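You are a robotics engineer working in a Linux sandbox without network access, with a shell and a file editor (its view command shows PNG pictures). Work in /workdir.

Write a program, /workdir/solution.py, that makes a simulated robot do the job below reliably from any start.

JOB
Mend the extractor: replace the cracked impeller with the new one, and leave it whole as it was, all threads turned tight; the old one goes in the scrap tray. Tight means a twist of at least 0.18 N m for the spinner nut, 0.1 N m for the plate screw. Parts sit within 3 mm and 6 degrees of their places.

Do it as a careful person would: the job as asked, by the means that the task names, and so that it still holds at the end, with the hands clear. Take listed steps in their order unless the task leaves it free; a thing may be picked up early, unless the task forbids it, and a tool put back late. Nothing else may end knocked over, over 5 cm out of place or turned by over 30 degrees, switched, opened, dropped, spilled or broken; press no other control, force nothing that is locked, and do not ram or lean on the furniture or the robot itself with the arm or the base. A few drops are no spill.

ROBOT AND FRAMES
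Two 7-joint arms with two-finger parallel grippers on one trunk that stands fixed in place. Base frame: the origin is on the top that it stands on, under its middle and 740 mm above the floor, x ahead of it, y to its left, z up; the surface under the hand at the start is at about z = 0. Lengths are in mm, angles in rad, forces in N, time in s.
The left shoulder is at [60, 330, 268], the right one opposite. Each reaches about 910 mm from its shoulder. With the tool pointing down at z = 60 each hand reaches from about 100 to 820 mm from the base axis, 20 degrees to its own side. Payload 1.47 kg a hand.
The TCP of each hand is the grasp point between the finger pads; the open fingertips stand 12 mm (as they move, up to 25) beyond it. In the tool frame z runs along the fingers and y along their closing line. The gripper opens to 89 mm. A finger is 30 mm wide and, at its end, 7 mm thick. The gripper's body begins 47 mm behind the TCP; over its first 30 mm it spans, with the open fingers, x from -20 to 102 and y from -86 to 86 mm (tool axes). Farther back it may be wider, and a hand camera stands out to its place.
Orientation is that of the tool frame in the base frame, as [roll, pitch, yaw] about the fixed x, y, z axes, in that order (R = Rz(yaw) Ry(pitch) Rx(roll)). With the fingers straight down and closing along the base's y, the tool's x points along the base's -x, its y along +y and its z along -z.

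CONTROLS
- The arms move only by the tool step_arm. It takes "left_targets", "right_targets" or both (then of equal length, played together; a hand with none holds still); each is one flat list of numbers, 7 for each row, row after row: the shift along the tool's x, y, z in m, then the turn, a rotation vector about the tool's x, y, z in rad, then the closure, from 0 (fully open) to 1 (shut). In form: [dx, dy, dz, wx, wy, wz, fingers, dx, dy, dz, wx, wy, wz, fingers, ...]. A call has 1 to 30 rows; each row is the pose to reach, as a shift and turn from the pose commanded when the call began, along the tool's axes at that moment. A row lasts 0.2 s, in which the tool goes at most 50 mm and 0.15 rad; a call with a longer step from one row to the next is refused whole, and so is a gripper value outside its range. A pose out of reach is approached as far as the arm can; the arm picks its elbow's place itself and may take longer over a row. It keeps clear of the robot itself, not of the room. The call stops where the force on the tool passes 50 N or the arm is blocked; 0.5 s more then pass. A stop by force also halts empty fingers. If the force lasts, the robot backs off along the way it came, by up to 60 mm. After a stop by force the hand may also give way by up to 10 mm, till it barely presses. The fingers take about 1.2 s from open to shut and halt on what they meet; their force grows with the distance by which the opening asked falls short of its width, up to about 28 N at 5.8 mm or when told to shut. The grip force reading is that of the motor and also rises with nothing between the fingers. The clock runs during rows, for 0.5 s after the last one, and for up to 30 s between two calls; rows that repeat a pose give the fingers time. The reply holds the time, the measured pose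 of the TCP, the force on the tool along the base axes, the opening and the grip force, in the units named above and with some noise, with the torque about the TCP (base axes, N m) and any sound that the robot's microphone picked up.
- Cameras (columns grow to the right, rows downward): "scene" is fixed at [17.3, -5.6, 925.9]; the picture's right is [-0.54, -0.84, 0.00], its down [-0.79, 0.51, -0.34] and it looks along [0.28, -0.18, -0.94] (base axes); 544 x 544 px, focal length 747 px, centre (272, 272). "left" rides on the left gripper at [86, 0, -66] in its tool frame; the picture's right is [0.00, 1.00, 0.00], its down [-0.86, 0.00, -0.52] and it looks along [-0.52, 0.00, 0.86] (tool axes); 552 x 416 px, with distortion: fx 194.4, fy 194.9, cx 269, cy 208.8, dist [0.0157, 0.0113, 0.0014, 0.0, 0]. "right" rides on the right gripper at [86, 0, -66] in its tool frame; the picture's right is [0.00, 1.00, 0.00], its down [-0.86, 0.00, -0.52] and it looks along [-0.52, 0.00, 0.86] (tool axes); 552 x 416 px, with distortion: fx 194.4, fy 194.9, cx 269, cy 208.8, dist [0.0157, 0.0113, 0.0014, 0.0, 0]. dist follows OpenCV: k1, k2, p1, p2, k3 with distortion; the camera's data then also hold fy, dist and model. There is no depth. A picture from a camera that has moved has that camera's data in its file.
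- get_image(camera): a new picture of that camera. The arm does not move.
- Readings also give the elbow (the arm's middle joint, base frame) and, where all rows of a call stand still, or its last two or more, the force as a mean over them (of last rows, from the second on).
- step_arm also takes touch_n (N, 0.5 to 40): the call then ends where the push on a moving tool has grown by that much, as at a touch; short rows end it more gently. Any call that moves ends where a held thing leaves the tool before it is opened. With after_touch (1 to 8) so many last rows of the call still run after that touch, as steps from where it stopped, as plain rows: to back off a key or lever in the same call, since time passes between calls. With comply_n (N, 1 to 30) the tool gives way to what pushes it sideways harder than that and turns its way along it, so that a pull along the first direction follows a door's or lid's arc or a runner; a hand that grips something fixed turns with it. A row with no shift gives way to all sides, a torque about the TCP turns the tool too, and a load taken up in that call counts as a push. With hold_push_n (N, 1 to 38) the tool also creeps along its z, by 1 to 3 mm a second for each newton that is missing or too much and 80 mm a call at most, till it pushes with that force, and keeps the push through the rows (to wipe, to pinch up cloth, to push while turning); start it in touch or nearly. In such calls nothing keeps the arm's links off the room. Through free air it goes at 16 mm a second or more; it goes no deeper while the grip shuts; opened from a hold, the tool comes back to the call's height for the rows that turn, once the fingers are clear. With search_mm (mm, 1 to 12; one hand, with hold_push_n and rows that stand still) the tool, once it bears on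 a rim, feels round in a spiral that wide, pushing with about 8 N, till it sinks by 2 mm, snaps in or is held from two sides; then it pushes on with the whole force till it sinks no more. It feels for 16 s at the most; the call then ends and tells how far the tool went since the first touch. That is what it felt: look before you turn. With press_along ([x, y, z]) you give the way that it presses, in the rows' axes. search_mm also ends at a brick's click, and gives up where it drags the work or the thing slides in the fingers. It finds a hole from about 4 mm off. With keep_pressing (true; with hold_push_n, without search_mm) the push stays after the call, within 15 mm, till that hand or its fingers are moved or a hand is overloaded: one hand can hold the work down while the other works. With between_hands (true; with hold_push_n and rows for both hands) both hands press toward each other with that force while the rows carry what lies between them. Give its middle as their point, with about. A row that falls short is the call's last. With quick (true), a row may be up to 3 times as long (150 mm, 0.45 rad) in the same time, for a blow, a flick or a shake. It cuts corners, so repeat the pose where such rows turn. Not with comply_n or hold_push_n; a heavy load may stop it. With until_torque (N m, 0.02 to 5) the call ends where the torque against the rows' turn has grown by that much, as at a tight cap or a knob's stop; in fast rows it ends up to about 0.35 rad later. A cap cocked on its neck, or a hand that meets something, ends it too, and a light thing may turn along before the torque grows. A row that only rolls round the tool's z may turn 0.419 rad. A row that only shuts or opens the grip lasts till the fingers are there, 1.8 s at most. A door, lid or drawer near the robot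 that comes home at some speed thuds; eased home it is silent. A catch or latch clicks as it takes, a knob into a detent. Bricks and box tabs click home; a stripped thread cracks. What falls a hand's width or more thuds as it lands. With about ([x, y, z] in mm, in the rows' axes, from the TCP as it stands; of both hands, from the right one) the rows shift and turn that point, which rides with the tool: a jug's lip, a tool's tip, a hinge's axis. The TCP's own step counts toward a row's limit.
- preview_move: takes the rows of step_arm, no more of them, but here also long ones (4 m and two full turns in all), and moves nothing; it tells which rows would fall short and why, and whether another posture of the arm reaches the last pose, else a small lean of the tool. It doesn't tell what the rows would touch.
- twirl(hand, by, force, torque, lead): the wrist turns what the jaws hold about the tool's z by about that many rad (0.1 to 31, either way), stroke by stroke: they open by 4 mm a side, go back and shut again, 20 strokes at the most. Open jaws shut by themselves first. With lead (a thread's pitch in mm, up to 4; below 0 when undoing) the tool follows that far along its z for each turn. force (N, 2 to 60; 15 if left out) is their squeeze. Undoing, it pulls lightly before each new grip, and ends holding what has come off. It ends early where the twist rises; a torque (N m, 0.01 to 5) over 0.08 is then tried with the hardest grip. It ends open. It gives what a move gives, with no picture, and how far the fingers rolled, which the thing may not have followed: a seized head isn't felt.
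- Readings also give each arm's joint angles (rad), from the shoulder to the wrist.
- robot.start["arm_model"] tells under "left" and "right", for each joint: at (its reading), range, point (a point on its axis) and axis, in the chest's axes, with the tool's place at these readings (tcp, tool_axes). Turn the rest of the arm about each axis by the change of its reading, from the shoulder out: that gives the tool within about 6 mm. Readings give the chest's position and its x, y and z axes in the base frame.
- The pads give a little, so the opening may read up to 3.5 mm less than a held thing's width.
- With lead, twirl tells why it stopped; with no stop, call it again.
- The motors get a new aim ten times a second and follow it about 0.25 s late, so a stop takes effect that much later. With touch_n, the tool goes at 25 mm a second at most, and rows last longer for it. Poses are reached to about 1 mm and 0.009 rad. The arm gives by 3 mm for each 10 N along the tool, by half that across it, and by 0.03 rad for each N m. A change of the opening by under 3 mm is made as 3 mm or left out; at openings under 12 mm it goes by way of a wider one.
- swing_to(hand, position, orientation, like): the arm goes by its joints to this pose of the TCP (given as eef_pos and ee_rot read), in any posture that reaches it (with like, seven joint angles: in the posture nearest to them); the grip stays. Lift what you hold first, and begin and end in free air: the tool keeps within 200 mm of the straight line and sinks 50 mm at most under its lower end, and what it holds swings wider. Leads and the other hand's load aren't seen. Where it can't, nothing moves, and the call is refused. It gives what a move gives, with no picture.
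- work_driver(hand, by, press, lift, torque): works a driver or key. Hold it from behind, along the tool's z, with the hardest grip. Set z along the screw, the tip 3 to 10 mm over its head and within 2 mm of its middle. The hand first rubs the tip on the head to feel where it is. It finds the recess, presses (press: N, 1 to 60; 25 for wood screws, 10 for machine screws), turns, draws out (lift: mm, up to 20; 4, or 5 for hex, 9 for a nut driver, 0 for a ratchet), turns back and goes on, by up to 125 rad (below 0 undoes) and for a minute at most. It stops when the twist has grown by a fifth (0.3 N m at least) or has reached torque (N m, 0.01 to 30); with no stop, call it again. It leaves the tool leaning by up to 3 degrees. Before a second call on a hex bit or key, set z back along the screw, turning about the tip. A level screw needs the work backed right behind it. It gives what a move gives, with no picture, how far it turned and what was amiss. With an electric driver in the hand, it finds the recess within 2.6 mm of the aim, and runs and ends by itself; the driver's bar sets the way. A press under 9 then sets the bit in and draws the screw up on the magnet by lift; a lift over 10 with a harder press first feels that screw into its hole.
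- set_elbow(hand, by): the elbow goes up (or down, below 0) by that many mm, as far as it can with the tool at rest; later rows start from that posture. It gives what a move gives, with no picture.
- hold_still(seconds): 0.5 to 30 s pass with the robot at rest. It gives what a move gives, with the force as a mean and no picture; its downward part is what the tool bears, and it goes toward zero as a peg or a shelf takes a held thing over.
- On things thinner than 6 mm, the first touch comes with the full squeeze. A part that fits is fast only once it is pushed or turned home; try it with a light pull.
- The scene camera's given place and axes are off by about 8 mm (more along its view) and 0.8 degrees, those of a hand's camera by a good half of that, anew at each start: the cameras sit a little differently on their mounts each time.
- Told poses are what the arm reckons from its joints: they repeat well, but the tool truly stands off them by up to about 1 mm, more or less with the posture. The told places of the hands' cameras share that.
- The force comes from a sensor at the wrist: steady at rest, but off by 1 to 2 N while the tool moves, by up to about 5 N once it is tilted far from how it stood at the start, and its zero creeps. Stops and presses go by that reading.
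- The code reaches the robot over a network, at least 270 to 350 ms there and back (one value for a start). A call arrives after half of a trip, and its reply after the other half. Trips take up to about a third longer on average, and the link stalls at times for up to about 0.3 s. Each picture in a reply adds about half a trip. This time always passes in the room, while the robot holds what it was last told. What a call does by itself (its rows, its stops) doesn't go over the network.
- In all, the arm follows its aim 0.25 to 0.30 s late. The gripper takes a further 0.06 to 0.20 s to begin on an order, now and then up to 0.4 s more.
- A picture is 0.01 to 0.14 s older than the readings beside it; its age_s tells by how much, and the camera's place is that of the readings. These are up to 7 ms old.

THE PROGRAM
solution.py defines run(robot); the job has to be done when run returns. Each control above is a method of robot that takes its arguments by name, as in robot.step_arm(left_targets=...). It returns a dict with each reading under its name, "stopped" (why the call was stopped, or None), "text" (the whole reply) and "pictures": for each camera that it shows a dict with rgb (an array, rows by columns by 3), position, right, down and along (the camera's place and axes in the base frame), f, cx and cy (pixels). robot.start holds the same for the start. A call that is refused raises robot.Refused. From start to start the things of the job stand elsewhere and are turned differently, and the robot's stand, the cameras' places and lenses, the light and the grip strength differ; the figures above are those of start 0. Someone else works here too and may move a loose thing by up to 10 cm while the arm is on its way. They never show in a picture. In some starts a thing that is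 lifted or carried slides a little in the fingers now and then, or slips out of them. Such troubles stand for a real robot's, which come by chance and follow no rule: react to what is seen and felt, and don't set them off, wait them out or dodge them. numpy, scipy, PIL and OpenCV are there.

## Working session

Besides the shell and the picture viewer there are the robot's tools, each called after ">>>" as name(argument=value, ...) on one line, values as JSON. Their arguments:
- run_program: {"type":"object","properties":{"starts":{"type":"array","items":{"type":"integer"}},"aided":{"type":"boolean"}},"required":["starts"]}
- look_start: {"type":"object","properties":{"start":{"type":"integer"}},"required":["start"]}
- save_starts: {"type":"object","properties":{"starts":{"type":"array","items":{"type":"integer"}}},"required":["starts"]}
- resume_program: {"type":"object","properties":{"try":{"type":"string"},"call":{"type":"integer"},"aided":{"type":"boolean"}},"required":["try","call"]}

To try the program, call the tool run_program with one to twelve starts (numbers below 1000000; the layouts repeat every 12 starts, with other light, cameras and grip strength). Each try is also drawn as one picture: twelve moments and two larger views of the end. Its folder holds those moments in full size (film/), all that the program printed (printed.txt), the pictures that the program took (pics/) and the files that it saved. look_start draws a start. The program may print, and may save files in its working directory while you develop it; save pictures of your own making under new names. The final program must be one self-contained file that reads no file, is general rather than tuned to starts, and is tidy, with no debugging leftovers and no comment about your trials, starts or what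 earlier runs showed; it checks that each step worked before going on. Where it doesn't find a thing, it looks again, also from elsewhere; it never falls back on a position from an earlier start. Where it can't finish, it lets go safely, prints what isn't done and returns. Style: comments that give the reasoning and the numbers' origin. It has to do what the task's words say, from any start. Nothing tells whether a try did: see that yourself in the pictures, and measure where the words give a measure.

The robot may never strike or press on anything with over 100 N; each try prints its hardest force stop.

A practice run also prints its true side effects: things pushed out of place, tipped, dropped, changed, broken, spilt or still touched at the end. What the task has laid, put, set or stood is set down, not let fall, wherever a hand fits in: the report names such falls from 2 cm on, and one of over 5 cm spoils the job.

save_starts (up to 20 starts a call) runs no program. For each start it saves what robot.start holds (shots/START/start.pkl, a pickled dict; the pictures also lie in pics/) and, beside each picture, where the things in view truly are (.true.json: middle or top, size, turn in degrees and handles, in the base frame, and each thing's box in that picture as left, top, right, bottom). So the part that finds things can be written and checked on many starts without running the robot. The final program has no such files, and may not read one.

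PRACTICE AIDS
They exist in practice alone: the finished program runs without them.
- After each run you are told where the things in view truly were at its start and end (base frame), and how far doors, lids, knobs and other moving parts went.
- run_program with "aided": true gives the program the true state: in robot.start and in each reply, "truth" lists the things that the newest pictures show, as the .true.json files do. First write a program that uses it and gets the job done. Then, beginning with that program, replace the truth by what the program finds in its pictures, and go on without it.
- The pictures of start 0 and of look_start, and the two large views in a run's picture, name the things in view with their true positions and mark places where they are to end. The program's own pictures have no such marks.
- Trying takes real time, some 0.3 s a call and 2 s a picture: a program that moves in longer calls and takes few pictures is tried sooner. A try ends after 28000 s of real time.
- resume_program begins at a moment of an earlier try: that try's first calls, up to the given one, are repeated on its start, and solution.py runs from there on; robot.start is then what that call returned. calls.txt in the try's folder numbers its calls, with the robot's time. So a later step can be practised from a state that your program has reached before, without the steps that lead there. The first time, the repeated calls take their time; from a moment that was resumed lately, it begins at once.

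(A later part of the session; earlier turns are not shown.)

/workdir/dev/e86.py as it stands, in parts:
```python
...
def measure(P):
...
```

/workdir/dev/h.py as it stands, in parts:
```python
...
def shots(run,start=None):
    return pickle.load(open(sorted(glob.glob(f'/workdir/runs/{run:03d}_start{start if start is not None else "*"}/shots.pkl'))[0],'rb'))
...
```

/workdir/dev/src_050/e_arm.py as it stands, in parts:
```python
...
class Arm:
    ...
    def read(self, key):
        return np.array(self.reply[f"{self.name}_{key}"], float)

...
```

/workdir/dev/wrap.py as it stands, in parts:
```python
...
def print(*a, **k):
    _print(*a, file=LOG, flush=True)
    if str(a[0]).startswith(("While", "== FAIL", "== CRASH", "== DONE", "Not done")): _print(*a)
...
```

View /workdir/v1.png

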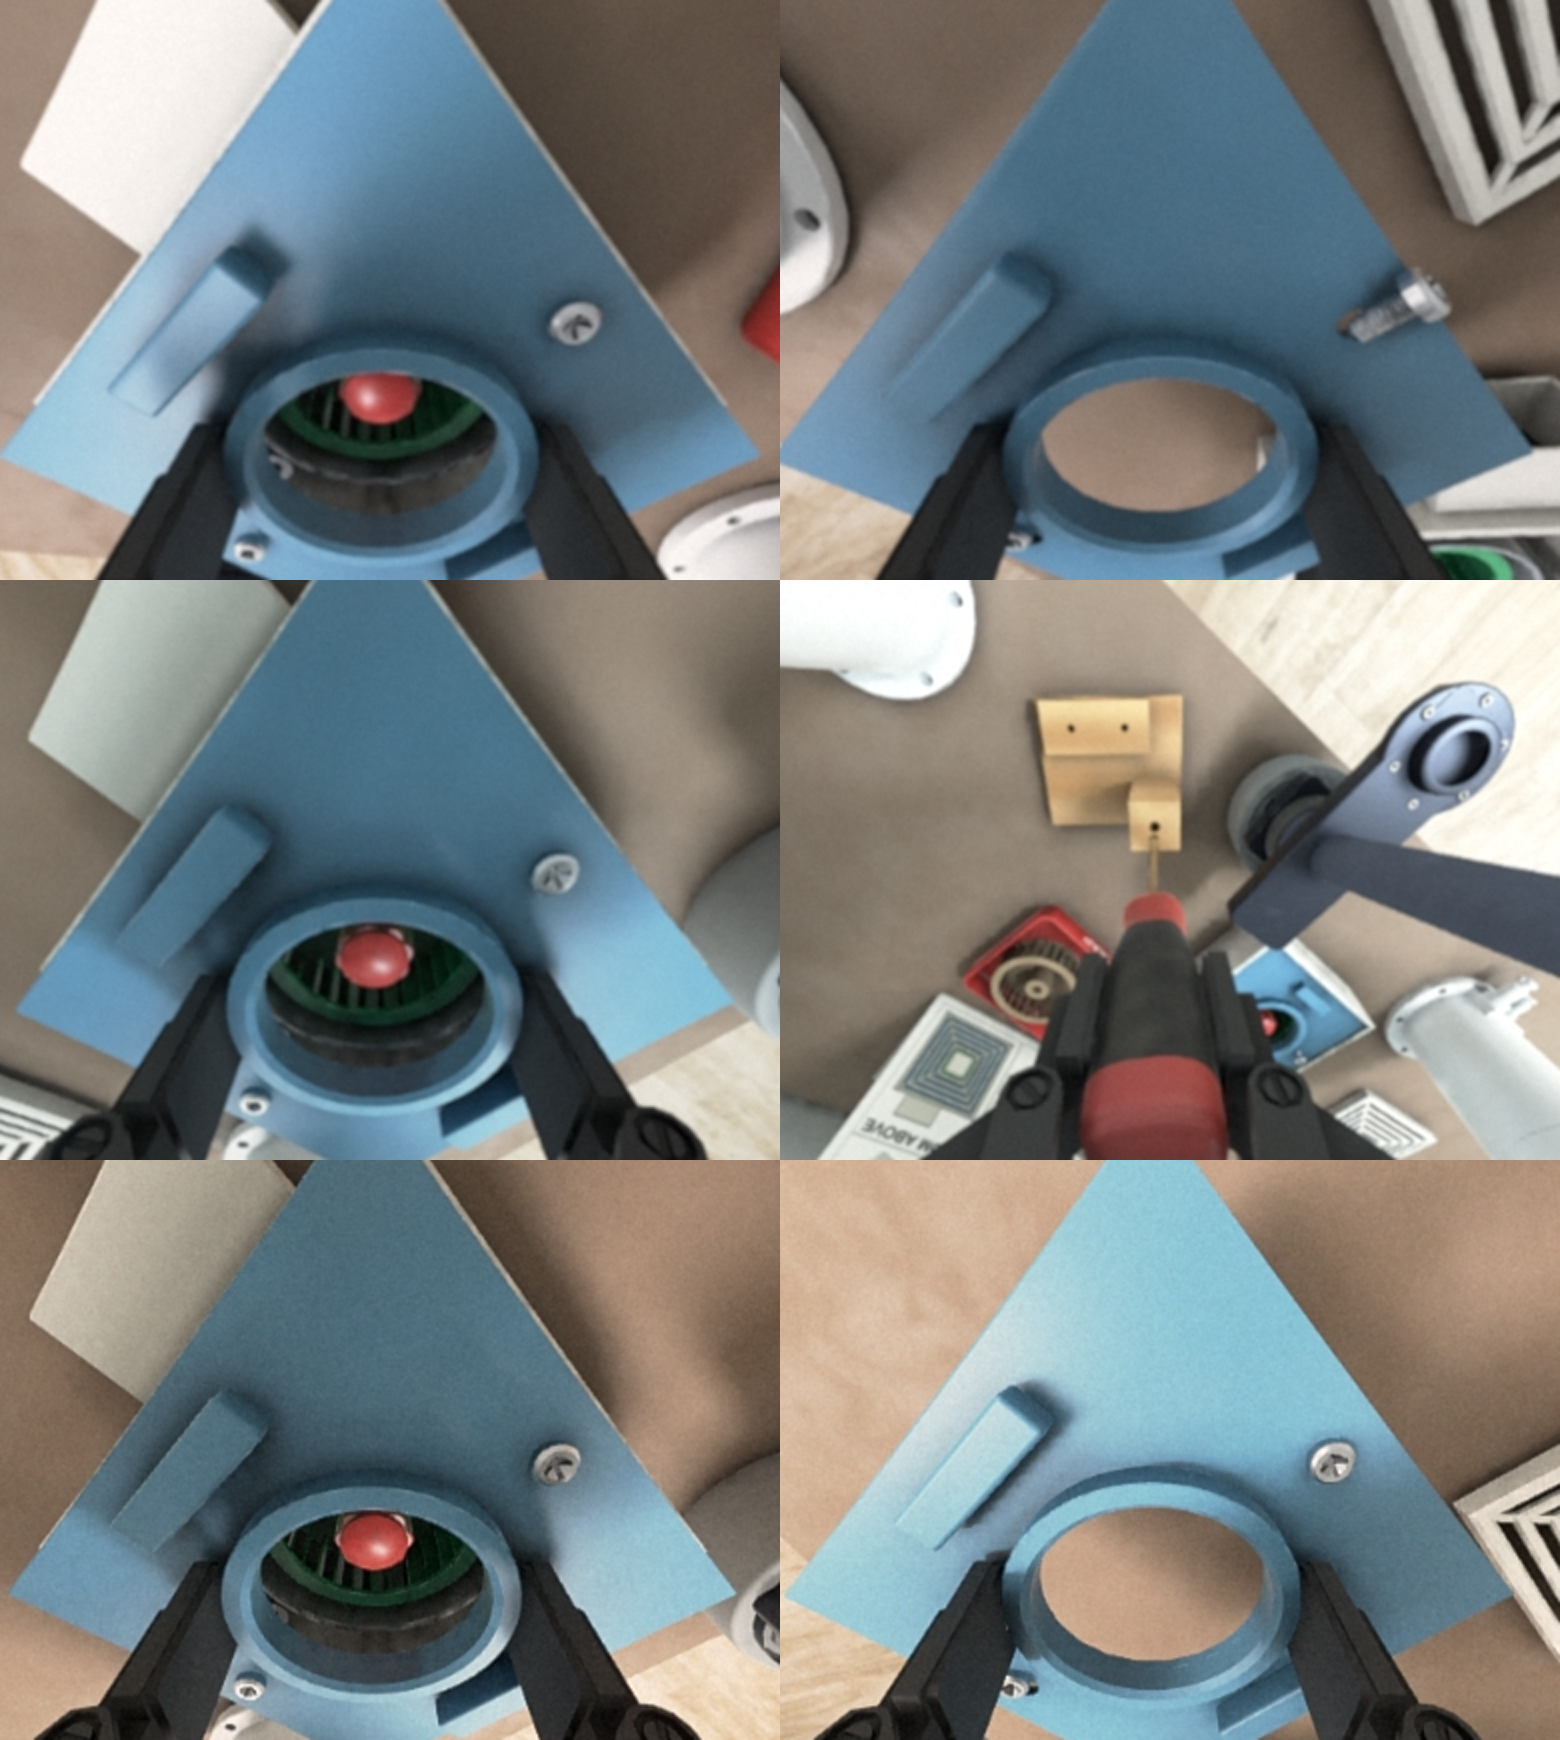

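```bash
cd /workdir; cat > dev/e92.py <<'E'
exec(open('dev/e86.py').read().split("if __name__")[0])
import re
for run,ss in ((49,range(168,180)),(50,(185,186,187,188,189,191))):
  for s in ss:
    S=shots(run,s)
    for P in [P for P in S if P['load']=='plate' and 'bring_square' in P['who']]:
        p,sh,off,yaw,hs=measure(P)
        print(run,s,P['call'],'z %.1f lean %s sh %.2f'%(p[2],np.degrees(p[4:]).round(1),sh),'near %.1f'%hs[0][0],hs[0][1],'far %.1f'%hs[1][0],hs[1][1])
E
python3 dev/e92.py; cat dev/x_seat5.py; grep -lE "J-?[0-9]+/-?(9[5-9]|1[0-9][0-9])/" runs/04[2-9]*/log.txt runs/05*/log.txt
```

```text
49 168 249 z -0.7 lean [ 0.1 -0. ] sh 0.93 near 0.0 [0. 0.] far 0.0 [0. 0.]
49 168 253 z -0.7 lean [ 0. -0.] sh 0.94 near 0.0 [0. 0.] far 0.0 [0. 0.]
49 168 258 z 77.5 lean [-0.1  0.1] sh 0.90 near 0.8 [-0.15 -0.99] far 0.0 [0. 0.]
49 168 354 z -0.8 lean [ 0. -0.] sh 0.94 near 0.4 [1.01 0.37] far 0.0 [0. 0.]
49 168 358 z -0.9 lean [ 0. -0.] sh 0.94 near 0.3 [-1.46 -1.04] far 0.0 [0. 0.]
49 168 363 z 76.3 lean [-0.   0.1] sh 0.92 near 0.8 [ 0.3  -0.15] far 0.0 [0. 0.]
49 169 246 z -1.4 lean [ 0.2 -0.1] sh 0.92 near 0.5 [0.21 0.57] far 0.0 [0. 0.]
49 169 250 z -1.3 lean [ 0.2 -0.1] sh 0.92 near 0.4 [0.1  0.29] far 0.0 [0. 0.]
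49 169 255 z 75.1 lean [-0.  -0.1] sh 0.93 near 0.5 [-0.14 -0.21] far 0.7 [-2.92 -1.71]
49 171 359 z -2.2 lean [-0.2 -0. ] sh 0.92 near 0.0 [-0.  0.] far 0.5 [0.46 0.79]
49 171 363 z -2.1 lean [-0.1  0. ] sh 0.90 near 0.0 [-0.  0.] far 0.0 [-0.  0.]
49 171 368 z 74.5 lean [-0.2  0.5] sh 0.86 near 0.8 [-0.42 -2.13] far 0.8 [-2.4  -0.37]
49 172 283 z -1.7 lean [0.3 0.3] sh 0.88 near 0.0 [-0. -0.] far 0.0 [-0. -0.]
49 172 287 z -1.6 lean [0.4 0.3] sh 0.88 near 0.0 [-0. -0.] far 0.0 [-0. -0.]
49 172 293 z 77.3 lean [ 0.1 -0.4] sh 0.92 near 0.8 [ 0.44 -0.83] far 0.8 [-0.4  -1.31]
49 173 238 z -0.5 lean [-0.2 -0.1] sh 0.95 near 0.0 [-0.  0.] far 0.5 [1.36 0.33]
49 173 242 z -0.6 lean [-0.1 -0.1] sh 0.94 near 0.0 [-0.  0.] far 0.6 [2.07 0.2 ]
49 173 247 z 77.4 lean [-0.1 -0.1] sh 0.95 near 0.8 [-0.46 -0.6 ] far 0.8 [-2.65 -1.22]
49 174 241 z -1.2 lean [-0.1 -0.5] sh 0.90 near 0.0 [0. 0.] far 0.0 [0. 0.]
49 174 245 z -0.9 lean [-0.2 -0.5] sh 0.92 near 0.0 [0. 0.] far 0.6 [1.61 1.33]
49 174 250 z 76.2 lean [ 0.3 -0.8] sh 0.92 near 0.7 [ 0.6  -0.02] far 1.0 [-1.21 -0.67]
49 174 336 z -1.3 lean [-0.  -0.5] sh 0.92 near 0.3 [1.28 0.44] far 0.7 [1.39 0.94]
49 174 340 z -1.1 lean [-0.  -0.4] sh 0.92 near 0.0 [0. 0.] far 0.0 [0. 0.]
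49 174 345 z 75.7 lean [ 0.4 -0.2] sh 0.92 near 0.4 [ 1.43 -1.13] far 0.9 [-2.88 -1.38]
49 175 289 z -1.2 lean [0.2 0. ] sh 0.92 near 0.0 [0. 0.] far 0.0 [0. 0.]
49 175 293 z -1.2 lean [0.2 0. ] sh 0.94 near 0.0 [0. 0.] far 0.6 [0.5  0.66]
49 175 298 z 76.1 lean [0.4 0.2] sh 0.93 near 0.8 [0.2  0.27] far 1.0 [-2.3  -1.26]
49 176 271 z -0.8 lean [0.1 0. ] sh 0.93 near 0.0 [-0.  0.] far 0.0 [-0.  0.]
49 176 275 z -0.9 lean [ 0.1 -0. ] sh 0.90 near 0.0 [-0.  0.] far 0.5 [-0.9   0.24]
49 176 280 z 76.4 lean [-0.1 -0.1] sh 0.93 near 0.6 [-0.26 -0.4 ] far 0.7 [-0.97 -1.63]
49 177 238 z -1.7 lean [ 0. -0.] sh 0.92 near 0.4 [-1.39 -0.86] far 0.0 [0. 0.]
49 177 242 z -1.7 lean [ 0. -0.] sh 0.92 near 0.0 [0. 0.] far 0.5 [-0.66  1.14]
49 177 248 z 76.8 lean [-0.1  0.3] sh 0.93 near 0.6 [0.2  0.54] far 0.9 [-1.96 -0.74]
49 177 282 z -1.7 lean [0. 0.] sh 0.90 near 0.0 [0. 0.] far 0.9 [-0.3   2.34]
49 177 286 z -1.6 lean [ 0.  -0.1] sh 0.92 near 0.0 [0. 0.] far 0.0 [0. 0.]
49 177 292 z 76.2 lean [0.  0.1] sh 0.93 near 0.6 [-0.01  0.33] far 0.8 [-1.5  -0.73]
49 178 310 z -1.5 lean [0.  0.3] sh 0.94 near 0.0 [-0.  0.] far 0.0 [-0.  0.]
49 178 314 z -1.5 lean [0.  0.2] sh 0.93 near 0.4 [ 0.24 -0.83] far 0.0 [-0.  0.]
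49 178 319 z 76.3 lean [-0.3  0. ] sh 0.92 near 0.8 [ 0.41 -0.92] far 0.0 [-0.  0.]
49 179 316 z -1.1 lean [0.1 0. ] sh 0.92 near 0.0 [0. 0.] far 0.0 [0. 0.]
49 179 320 z -1.0 lean [0.1 0.1] sh 0.92 near 0.0 [0. 0.] far 0.0 [0. 0.]
49 179 325 z 76.8 lean [-0.2  0.2] sh 0.92 near 0.5 [-0.12  0.06] far 0.0 [0. 0.]
49 179 410 z -1.1 lean [0.1 0.1] sh 0.92 near 0.0 [0. 0.] far 0.0 [0. 0.]
49 179 414 z -0.5 lean [-0.1  0.2] sh 0.92 near 0.0 [0. 0.] far 0.0 [0. 0.]
49 179 419 z 77.3 lean [0.1 0.5] sh 0.92 near 0.7 [-0.21  0.39] far 0.0 [0. 0.]
50 185 455 z 75.3 lean [-0.3  0.2] sh 0.93 near 0.8 [-0.08 -1.6 ] far 1.0 [-1.45 -1.47]
50 186 484 z 77.0 lean [ 0.2 -0.6] sh 0.93 near 0.6 [-0.07  0.71] far 0.7 [-2.02 -0.69]
50 187 476 z 74.7 lean [-0.1  0.2] sh 0.94 near 0.6 [-0.06  0.05] far 0.8 [-1.67 -1.18]
50 188 458 z 77.0 lean [-0.1 -0.2] sh 0.94 near 0.8 [-0.51 -0.12] far 0.7 [-0.63 -0.89]
50 189 454 z 76.5 lean [-0.2  0.2] sh 0.93 near 0.8 [ 0.38 -0.23] far 0.0 [0. 0.]
50 191 492 z 77.6 lean [ 0.2 -0. ] sh 0.94 near 0.7 [-0.07 -0.07] far 0.9 [-2.27 -0.58]

def XT(arm, tag):
    arm.look(); tr = list(STATE["last"]["truth"])
    if sum(t["name"] == "plate screw" for t in tr) < 2: tr += arm.robot.get_image(camera=arm.other.name)["truth"] + arm.robot.get_image(camera="scene")["truth"]
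    H = STATE["job"].housing.pose
    sc = sorted({tuple(int(v) for v in ((np.r_[t["centre"]] - H[:3]) @ frame(H)).round()) + (t["tilt"],) for t in tr if t["name"] == "plate screw" and "centre" in t}, reverse=True)
    pl = [(t["centre"][2] - 7, t["tilt"]) for t in tr if t["name"] == "inlet plate" and "centre" in t][:1]
    print("X   %-8s" % tag, sc, pl); return max([s[3] for s in sc] + [99 * (s[2] < 55) for s in sc] + [0])
_settle = Job.settle
def settle_(self, arm, at, slack=2.5):
    if arm.load is self.plate: arm.look(); print("X   hover", (arm.load_pose() - at)[:2])
    return _settle(self, arm, at, slack)
Job.settle = settle_
_centre = Job.centre_screws
def centre_(self, arm):
    arm.look(); _centre(self, arm); arm.look()
Job.centre_screws = centre_
def xplate(job):
    STATE["job"] = job
    for k in range(7):
        print("X trial", k)
        if not job.attempt("x on", job.put_on_plate): return
        arm = next(a for a in job.arms if np.linalg.norm(a.aim[:2] - job.housing.pose[:2]) < 40)
        if XT(arm, "END") > 28 or k == 6: return
        if not job.attempt("x off", lambda: job.put_aside(job.plate)): return
_steps = Job.steps
Job.steps = lambda self: _steps(self)[:4] + [("xseat", lambda: xplate(self))]
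_attempt = Job.attempt
Job.attempt = lambda self, name, step: self.works(name, step) if name == "xseat" else _attempt(self, name, step)
runs/042_start106/log.txt
runs/046_start133/log.txt
runs/046_start135/log.txt
runs/046_start136/log.txt
runs/046_start137/log.txt
runs/046_start139/log.txt
runs/046_start142/log.txt
runs/047_start147/log.txt
runs/047_start148/log.txt
runs/048_start157/log.txt
runs/048_start160/log.txt
runs/048_start162/log.txt
runs/048_start166/log.txt
runs/049_start171/log.txt
runs/050_start181/log.txt
runs/050_start186/log.txt
runs/050_start189/log.txt
```

```bash
cd /workdir; ls; wc -l src/*.py; cat build.sh; cat dev/ed.py
```

```text
build.sh
dev
lay.py
log.txt
m6l.npy
m6r.npy
m_scene.png
mont.py
p.sh
pics
runs
shots
solution.py
src
start0
t.py
tab.py
v1.png
v2.png
   98 src/a_geo.py
  291 src/b_see.py
   50 src/c_parts.py
  286 src/d_room.py
  158 src/e_arm.py
  279 src/f_hands.py
  690 src/g_job.py
 1852 total
#!/bin/bash
# build.sh final | build.sh STOP [run start step]
cd /workdir
if [ "$1" = final ]; then cat src/*.py > solution.py; else
cat src/*.py dev/wrap.py > solution.py
echo "STOP = ${1:-99}" >> solution.py
if [ -n "$2" ]; then python3 - "$2" "$3" "$4" >> solution.py <<'P'
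import sys,pickle
r,s,k=map(int,sys.argv[1:4]); c,b=pickle.load(open(f'/workdir/runs/{r:03d}_start{s}/snaps.pkl','rb'))[k]
print('RESUME =',(b,k)); print('call',c,file=sys.stderr)
P
else echo "RESUME = None" >> solution.py; fi; fi
python3 -m pyflakes solution.py 2>/dev/null; python3 -c "import ast;ast.parse(open('/workdir/solution.py').read())"
def sub(fn, old, new):
    import glob; fn=glob.glob('/workdir/src/'+fn+'*.py')[0] if len(fn)==1 else fn
    s=open(fn).read(); assert s.count(old)==1,(fn,old[:60],s.count(old)); open(fn,'w').write(s.replace(old,new))
def between(fn, a, b, new):
    import glob; fn=glob.glob('/workdir/src/'+fn+'*.py')[0] if len(fn)==1 else fn
    s=open(fn).read(); assert s.count(a)==1,(fn,a,s.count(a)); i=s.index(a); j=s.index(b,i); open(fn,'w').write(s[:i]+new+s[j:])
```

```bash
cd /workdir; cat src/e_arm.py src/f_hands.py
```

```text
# ---------------------------------------------------------------------------------- the arms

class Arm:
    """One arm: turns absolute poses into the relative rows of step_arm and keeps the readings.

    aim is the pose last commanded; load is the part in the fingers, held its pose in the hand, and
    taken_at where it was gripped.
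    """

    def __init__(self, robot, name):
        self.robot, self.name, self.reply = robot, name, robot.start
        model = robot.start["arm_model"][name]
        self.shoulder = np.add(robot.start["chest position"], model["point"][0])
        self.side = np.sign(self.shoulder[1])
        self.rest = pose((310, 330 * self.side), 470, -0.45 * self.side)  # the other wrist passes under it
        # Which way round the wrist is wound shows only in the last joint's reading.
        wound = self.azimuth(self.read("eef_pos")) - model["axis"][0][2] * self.read("joint angles")[6]
        self.aim = pose((0, 0), 0, wound)
        self.aim = self.pose
        self.opening = OPEN
        self.mount, self.idle = np.zeros(6), 0.0
        self.load = self.held = self.taken_at = self.other = None

    def read(self, key):
        return np.array(self.reply[f"{self.name}_{key}"], float)

    @property
    def pose(self):
        axes = Rotation.from_euler("xyz", self.read("ee_rot")).as_matrix() @ FLIP
        return pose_of(self.read("eef_pos"), axes, self.aim[3])

    @property
    def width(self):
        return float(self.read("grip_width"))

    @property
    def push(self):
        """The force with which the tool bears down; below 0 it pulls."""
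        return float(self.read("ft_force")[2])

    def azimuth(self, point):
        return np.arctan2(point[1] - self.shoulder[1], point[0] - self.shoulder[0])

    def radius(self, point):
        return np.hypot(point[0] - self.shoulder[0], point[1] - self.shoulder[1])

    def unwound(self, point, yaw):
        """Of the yaws a full turn apart, the one that twists the wrist least at that point."""
        return self.azimuth(point) + wrap(yaw - self.azimuth(point))

    def carrying(self, poses):
        """The tool poses that put the load at these poses."""
        grip = inverse(self.held)
        return np.reshape([compose(p, grip) for p in np.atleast_2d(poses)], np.shape(poses))

    def load_pose(self):
        return compose(self.pose, self.held)

    @property
    def load_yaw(self):
        return compose(self.aim, self.held)[3]

    def rows(self, poses):
        start = frame(self.aim) @ FLIP
        shifts = (poses[:, :3] - self.aim[:3]) @ start / 1000
        turns = Rotation.from_matrix(start.T @ frame(poses) @ FLIP).as_rotvec()
        # A rotation vector flips at half a turn; the rows must run on through it.
        flipped = turns[:, 2] * (poses[:, 3] - self.aim[3]) > 1
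        turns[flipped] *= 1 - 2 * np.pi / np.linalg.norm(turns[flipped], axis=1, keepdims=True)
        return {self.name + "_targets": np.c_[shifts, turns, np.full(len(poses), 1 - self.opening / OPEN)].ravel().tolist()}

    def reaches(self, way):
        """Whether the arm can go from its aim along these corners."""
        for count in (30, 12):
            poses = polyline([self.aim, *way], 40, 0.5)
            poses = poses[np.unique(np.linspace(0, len(poses) - 1, count).round().astype(int))]
            try:
                return "would fall short" not in self.robot.preview_move(**self.rows(poses))["text"]
            except self.robot.Refused:
                pass
        return False

    def play(self, poses, **options):
        """Goes through the poses; tells whether a touch or twist that was asked for ended it."""
        poses = np.array(poses, ndmin=2)
        for batch in np.array_split(poses, np.ceil(len(poses) / 30)):
            path = [self.aim, *batch]
            if "hold_push_n" in options:
                options["press_along"] = (-frame(self.aim)[2] @ FLIP).tolist()
            self.reply = self.robot.step_arm(**self.rows(batch), **options)
            stopped, self.aim = self.reply["stopped"], batch[-1].copy()
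            if stopped or "out of reach" in self.reply["text"]:
                # After a touch the commanded pose lies on the path; after other stops it is the measured one.
                path = polyline(path, 0.5)
                off = path - self.pose
                self.aim = path[np.argmin(np.linalg.norm(off[:, :3], axis=1) + 20 * np.abs(wrap(off[:, 3])))]
                if not stopped or "row's line" not in stopped:
                    self.aim = self.pose
                if not stopped or "asked" not in stopped:
                    raise Trouble(f"{self.name} hand: {stopped or 'a pose was out of reach'}")
                return True
            if "hold_push_n" in options:  # the push stays, and the arm gives by 0.3 mm for each N
                poses[:, 2] += self.pose[2] - 0.3 * self.push - self.aim[2]
                self.aim = batch[-1].copy()
            elif np.linalg.norm(self.read("ft_force")) < 2:
                self.aim += 0.25 * (self.pose - self.aim)  # wears off what earlier stops left unknown
        return False

    def move(self, goal, step=30.0, **options):
        return self.play(line(self.aim, goal, step), **options)

    def rise(self, by, step=20.0, **options):
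        return self.move(at_height(self.aim, self.aim[2] + by), step, **options)

    def wait(self, rows=3, **options):
        self.play([self.aim] * rows, **options)

    def align(self, goal):
        """Comes down to a pose in free air, and once more where the joints' play left the load off it."""
        point, aim = (0, 0, 0) if self.load is None else self.held[:3], goal
        for _ in range(3):
            self.play([*line(self.aim, at_height(aim, aim[2] + 3), 15), aim, aim])
            miss = place(goal, point) - place(self.pose, point)
            if np.hypot(*miss[:2]) < 0.5:
                break
            aim = self.aim + 0.8 * np.r_[miss, goal[3] - self.pose[3], 0, 0]

    def grip(self, opening):
        if opening != self.opening:
            self.opening = opening
            self.play(self.aim)

    def roll(self, yaw, step, climb=0.0, rest=1, **options):
        """Turns the load to this yaw about the vertical through it, step rad a row at most, and rests for some rows.

        Nothing else changes on the way, or until_torque would take a side load for a twist.
        """
        start = compose(self.aim, self.held)
        axis = pose(start, start[2], 0)
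        tool = compose(inverse(axis), self.aim)
        rows = [compose(turn, tool) for turn in line(axis, pose(axis, axis[2] + climb, yaw - start[3]), turn=step)]
        try:
            return self.play(rows + rows[-1:] * rest, **options)
        except self.robot.Refused:  # only a tool that rolls about its own z may take steps over 0.15 rad
            if step <= 0.14:
                raise
            return self.roll(yaw, max(0.75 * step, 0.14), climb, rest, **options)

    def look(self):
        return View(self.robot.get_image(camera=self.name)["pictures"][self.name], self.pose, self.width, self.mount)

    @property
    def twist(self):
        """The torque on the tool about the vertical since the last tare."""
        return self.read("moment")[2] - self.idle

    def tare(self):
        self.idle += self.twist
# ---------------------------------------------------------------------------------- handling

HOVER = 66.0  # over a grip: the fingertips then clear even the driver's cap
CARRY = 78.0  # a load's underside on its way: over the housing's rim and every loose part
AGREE = 0.5   # share of a part's edge points that must agree for it to count as seen
SURE = 0.7    # and for one picture to prove that it has moved: two sides of four fit in a wrong place too
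HANDY = 330.0  # from its own base, where a hand has the most room to turn


def best_first(ways):
    """Sorts (merit, ...) tuples and drops the merits."""
    return [way[1:] for way in sorted(ways, key=lambda way: -way[0])]


class Hands:
    """Finding, fetching, carrying and placing the parts, with whichever arm has the room."""

    def __init__(self, robot):
        left, right = self.arms = Arm(robot, "left"), Arm(robot, "right")
        left.other, right.other = right, left
        parts = make_parts()
        self.housing, self.grille, self.plate, self.nut, self.old, self.new, self.tray, self.stand, self.driver = parts
        self.room = Room(self.arms, parts)
        self.closed = self.nut_on = True
        self.fallen = None  # (arm, part, where it was missed) until that part is found again

    # ------------------------------------------------------------------------------ moving

    def travel(self, arm, goal, opening=None, then=(), alone=True):
        """Takes the hand to goal, if there is a clear way and the poses after it are in reach too."""
        if alone:
            self.retire(arm.other)
        other = arm.other.aim, arm.other.width
        for way in islice(self.room.routes(arm, arm.aim, goal, max(arm.width, opening or 0), other), 8):
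            if arm.reaches([*way[1:], *then]):
                arm.opening = arm.opening if opening is None else opening
                # Each corner is held for a row, for the arm follows late and would cut it.
                legs = [[*line(a, b, 25 if arm.load else 40, 0.14), b] for a, b in zip(way, way[1:]) if np.any(a != b)]
                arm.play(sum(legs, []) + [goal])
                return True
        return False

    def retire(self, arm):
        if np.linalg.norm(arm.aim[:3] - arm.rest[:3]) > 10 and not self.travel(arm, arm.rest, alone=False):
            raise Trouble(f"the {arm.name} hand has no way back to its rest")

    # ------------------------------------------------------------------------------ looking

    def look(self, arm):
        view = arm.look()
        if arm.load:
            view.hide(arm.load, arm.load_pose())
        return view

    def outlooks(self, arm, *spots):
        """Pictures from where the hand is, then of the spots from higher up, other sides and the other hand."""
        yield self.look(arm)
        for arm in [arm] if arm.load else [arm, arm.other]:
            for turn, spot in product((0.7, -0.7, 2.0, -2.0), spots):
                yaw = arm.azimuth(spot) + turn  # the camera looks back, from 190 ahead of the TCP to 280 behind
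                goals = [pose(spot[:2] + ahead * heading(yaw), 300, yaw) for ahead in (60, 140, -40, -120)]
                if any(self.room.clearance(arm, goal, OPEN)[0] > 10 and self.travel(arm, goal) for goal in goals):
                    yield self.look(arm)

    def locate(self, arm, part):
        """Measures where the part, or what it sits in, now is; someone may have moved it by 100 mm."""
        if part.pose is None:
            return self.locate(arm, part.host)
        shape = self.grille if part is self.housing and self.closed else part
        last, views = at_height(part.pose, part.pose[2] + (shape.home if shape is not part else 0)), []
        for view in self.outlooks(arm, last):
            views.append(view)
            guess, _ = search(views, shape, last[2], last, 130 * min(len(views), 4) ** 0.5)
            guess[3] = last[3] + (wrap(guess[3] - last[3], shape.period) if shape.period else 0)
            found, share = max((fit(views, shape, start) for start in (last, guess)), key=lambda result: result[1])
            if share > (AGREE if len(views) > 1 or np.linalg.norm((found - last)[:2]) < 4 else SURE):
                part.pose = at_height(found, part.pose[2])
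                return None
        raise Trouble(f"the {part.name} is not to be seen")

    def fastened(self, part):
        return part is self.grille and self.closed or part is self.nut and self.nut_on

    def find_fallen(self, arm, part, missed):
        """Looks for a part that slipped out on its way: it may be back in its place, on the table or on the fan."""
        part.pose = None
        home, way = part.at, missed - arm.taken_at
        if part is self.driver:  # the next grip shows whether it slid back down its bore
            if np.hypot(*(missed - home)[:2]) > 5:
                raise Trouble("the driver has fallen over")
            return
        part.pose = pose(missed, 0, missed[3])
        spots, views = [missed, arm.taken_at] if np.hypot(*way[:2]) > 100 else [missed], []
        for view in self.outlooks(arm, *spots):
            for other in (self.grille, self.plate, self.nut, self.old, self.new):
                if other.aside and other is not part:
                    view.hide(other, other.pose)
            views.append(view)
            if len(views) <= len(spots):  # it takes two pictures to tell the height
                continue
            half = np.abs(way[:2]) / 2 + 90 + 20 * len(views)
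            guesses = [search(views, part, z, missed - way / 2, half)[0] for z in (0, home[2], SHAFT_TOP, RIM)]
            found, share = max((fit(views, part, guess, FALLEN) for guess in guesses), key=lambda result: result[1])
            seated, seated_share = fit(views, part, home)
            back = seated_share > max(share - 0.1, AGREE) and np.linalg.norm((seated - home)[:3]) < 4
            if back and (self.fastened(part) or part not in (self.grille, self.nut)):
                part.pose = None
                return
            if share > AGREE:
                found[3] = missed[3] + (wrap(found[3] - missed[3], part.period) if part.period else 0)
                part.pose = pose(found, 0, found[3]) if found[2] < 6 else found
                return
        raise Trouble(f"the {part.name} fell and is not to be seen")

    def check_load(self, arm, exact=True):
        """Measures how the load lies in the fingers, where it may have slid. Only an exact job needs to see it."""
        part, view = arm.load, arm.look()
        grip = pose((0, 0), part.grip_height, -arm.held[3])

        def merit(result):  # of two fits that are about as good, the one that moved less
            moved = compose(result[0], grip) - compose(compose(view.tool, arm.held), grip)
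            return result[1] - 0.02 * min(np.linalg.norm(moved[:3]), 6) - np.hypot(*moved[4:])

        # A slide down the fingers looks much like one toward the camera, so it is the last thing tried.
        for slides in ([(0, 0), (-6, 0), (6, 0)], [(x, z) for x in (0, -6, 6) for z in (0, 6, -6, -12, -18)]):
            guesses = [compose(view.tool, arm.held + [x, 0, z, 0, 0, 0]) for x, z in slides]
            found, share = max((fit([view], part, guess, play, 10, about=grip) for guess in guesses
                                for play in (part.play * [1, 1, 1, 1, 0, 0], part.play)), key=merit)
            if share > AGREE:
                break
        if abs(arm.width - part.grip_width) > 4 or exact and share < 0.4:
            raise Trouble(f"the {part.name} is not in the hand as it should be")
        if share >= 0.4:
            arm.held = compose(inverse(view.tool), found)

    # ------------------------------------------------------------------------------ gripping

    def grips(self, arm, part, at, lean=0.0):
        """Tool poses that grip the part at that pose, the room that each has, and how handy each is."""
        height = at[2] + part.grip_height + 12 * abs(lean)  # a leaning fingertip dips with its corner
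        yaws = arm.unwound(at, at[3] + part.grip_turns)
        tools = np.array([pose(at, height, yaw, lean * heading(yaw)) for yaw in yaws])
        room = np.min([self.room.clearance(arm, tools + [0, 0, up, 0, 0, 0], part.opening, [at, part.at])
                       for up in (0, 90)], 0)
        strain = 4 * np.abs(yaws - arm.azimuth(at)) + np.abs(arm.radius(at) - HANDY) / 40
        return tools, room, np.minimum(room, 30) - strain

    def choices(self, part, end=None, leans=(0.0, 0.12, 0.22)):
        """Ways (arm, tool pose) to grip the part that will also do at the pose end(arm), the best first.

        Near its own base an arm has room only if the hand leans away from it.
        """
        for lean in leans:
            found = []
            for arm in self.arms:
                tools, room, merit = self.grips(arm, part, part.at, lean)
                if end:  # a round part may be turned at will on its way
                    _, end_room, end_merit = self.grips(arm, part, end(arm), lean)
                    room = np.minimum(room, end_room if part.period else end_room.max())
                    merit = merit + (end_merit if part.period else end_merit.max())
                at_work = np.linalg.norm(arm.aim[:3] - arm.rest[:3]) > 10
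                found += [(m + 5 * at_work, arm, tool) for m, r, tool in zip(merit, room, tools) if r > 5]
            yield from best_first(found)[:8]

    def fetch(self, part, choices):
        """Grips the part in the first of choices() that can be reached; returns the arm."""
        for _ in range(4):
            before = part.at
            for arm, tool in islice(choices(), 24):
                if self.travel(arm, at_height(tool, tool[2] + HOVER), part.opening, [tool]):
                    break
            else:
                raise Trouble(f"no hand can reach the {part.name}")
            grip = compose(inverse(before), tool)
            self.locate(arm, part)
            tool = compose(part.at, grip)
            tool[3] = arm.aim[3] + wrap(tool[3] - arm.aim[3])
            hover = at_height(tool, tool[2] + HOVER)
            if np.linalg.norm(hover[:3] - arm.aim[:3]) > 12 or abs(hover[3] - arm.aim[3]) > 0.15:
                continue  # it isn't where it was: choose and look again
            arm.align(hover)
            if not arm.rise(-HOVER, 5, touch_n=5):
                arm.grip(0)
                if abs(arm.width - part.grip_width) < 3:
                    at = part.at
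                    if part is self.driver or not part.period:  # these count their yaw from the hand's
                        at[3] = tool[3]
                    arm.load, arm.held, arm.taken_at = part, compose(inverse(tool), at), at
                    arm.held[3] = wrap(arm.held[3])
                    return arm
                arm.grip(part.opening)
            arm.move(hover, 10)
        raise Trouble(f"the fingers don't get hold of the {part.name}")

    def lift(self, arm, to=CARRY):
        """Lifts the load, the first 24 mm gently. What is held back is set down again and let go."""
        part, start = arm.load, arm.aim
        if arm.rise(24, 2.5, touch_n=7):
            arm.move(start, 2.5)
            if not part.aside:
                self.closed |= part is self.grille
                self.nut_on |= part is self.nut
            self.release(arm, 0 if part.aside else None)
            raise Stuck(f"the {part.name} doesn't come free")
        part.pose = None
        arm.rise(max(to - arm.load_pose()[2], 1), 12)

    # ------------------------------------------------------------------------------ placing

    def bring(self, arm, at, height=CARRY):
        """Carries the load to that height over the pose."""
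        return self.travel(arm, arm.carrying(at_height(at, height)), then=[arm.carrying(at)])

    def bring_handily(self, arm, at):
        """Carries the load over the pose, with a yaw that suits the arm; returns that pose, or None."""
        if arm.load.period:
            yaws = [arm.unwound(at, at[3] - arm.held[3]) + arm.held[3]]
        else:
            tools, _, merit = self.grips(arm, arm.load, at, -arm.held[4])
            yaws = tools[np.argsort(-merit)[:5], 3]
        return next((goal for goal in (pose(at, at[2], yaw) for yaw in yaws) if self.bring(arm, goal)), None)

    def over(self, arm, at, height):
        """Whether the load hangs at that height over the pose, which a new look may have moved."""
        return np.linalg.norm(arm.load_pose()[:3] - [at[0], at[1], height]) < 12

    def lower(self, arm, at, force=3.0, step=4.0):
        """Lowers the load till it bears on something; returns how far it then is over that pose."""
        arm.rise(at[2] - 4 - arm.load_pose()[2], step, touch_n=force)
        return arm.load_pose()[2] - at[2]

    def wiggle(self, arm, radius, twist=0.0, force=3.0):
        """Presses lightly and goes once round a small circle, so that the load finds its way in."""
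        angles = np.linspace(0, 2 * np.pi, 17)
        steps = np.zeros((17, 6))
        steps[:, :2], steps[:, 3] = heading(angles).T, twist * np.sin(3 * angles)
        circle = arm.carrying(compose(arm.aim, arm.held) + radius * steps)
        arm.play(polyline([arm.aim, *circle, arm.aim], turn=0.14), hold_push_n=force)

    def settle(self, arm, at, slack=2.5):
        """Lowers the load into a close fit; where it hangs on the rim, it is wiggled in."""
        twist = 0.014 if arm.load in (self.plate, self.grille) else 0  # 1 mm at their edges
        for radius in (1.0, 1.5, 2.2, 3.0):
            if self.lower(arm, at) < slack:
                return
            self.wiggle(arm, radius, twist)
        if self.lower(arm, at) > slack:
            raise Trouble(f"the {arm.load.name} doesn't go into its place")

    def seat(self, arm, at, above, slack=2.5):
        arm.align(arm.carrying(at_height(at, above)))
        self.settle(arm, at, slack)

    def release(self, arm, loose_at=None):
        """Lets go; a part that isn't in its place keeps its pose, at the height loose_at."""
        part, at = arm.load, arm.load_pose()
        part.pose = None if loose_at is None else pose(at, loose_at, at[3])
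        arm.load = None
        arm.grip(part.opening)
        arm.rise(HOVER, 15)

    def can_park(self, arm, part):
        """Whether the arm has some choice of spots for the part."""
        return len(list(islice(self.room.free_spots(arm, part, arm.rest, -part.grip_turns[0]), 6))) == 6

    def park(self, arm, near=None):
        """Sets the load down on a free spot of the table."""
        part = arm.load
        for at in islice(self.room.free_spots(arm, part, arm.aim if near is None else near, arm.held[3]), 0, 60, 4):
            if self.room.table_room(at[None]) and self.bring(arm, at):
                self.check_load(arm, exact=False)
                arm.move(arm.carrying(at_height(at, 50)), 15)
                if self.lower(arm, at) < SCREW_HANG + 3:
                    return self.release(arm, 0)
                arm.move(arm.carrying(at_height(at, CARRY)), 15)
                self.room.table &= np.linalg.norm(MAP - at[:3], axis=-1) > part.half[0]  # something lies there
        raise Trouble(f"there is no free spot for the {part.name}")
```

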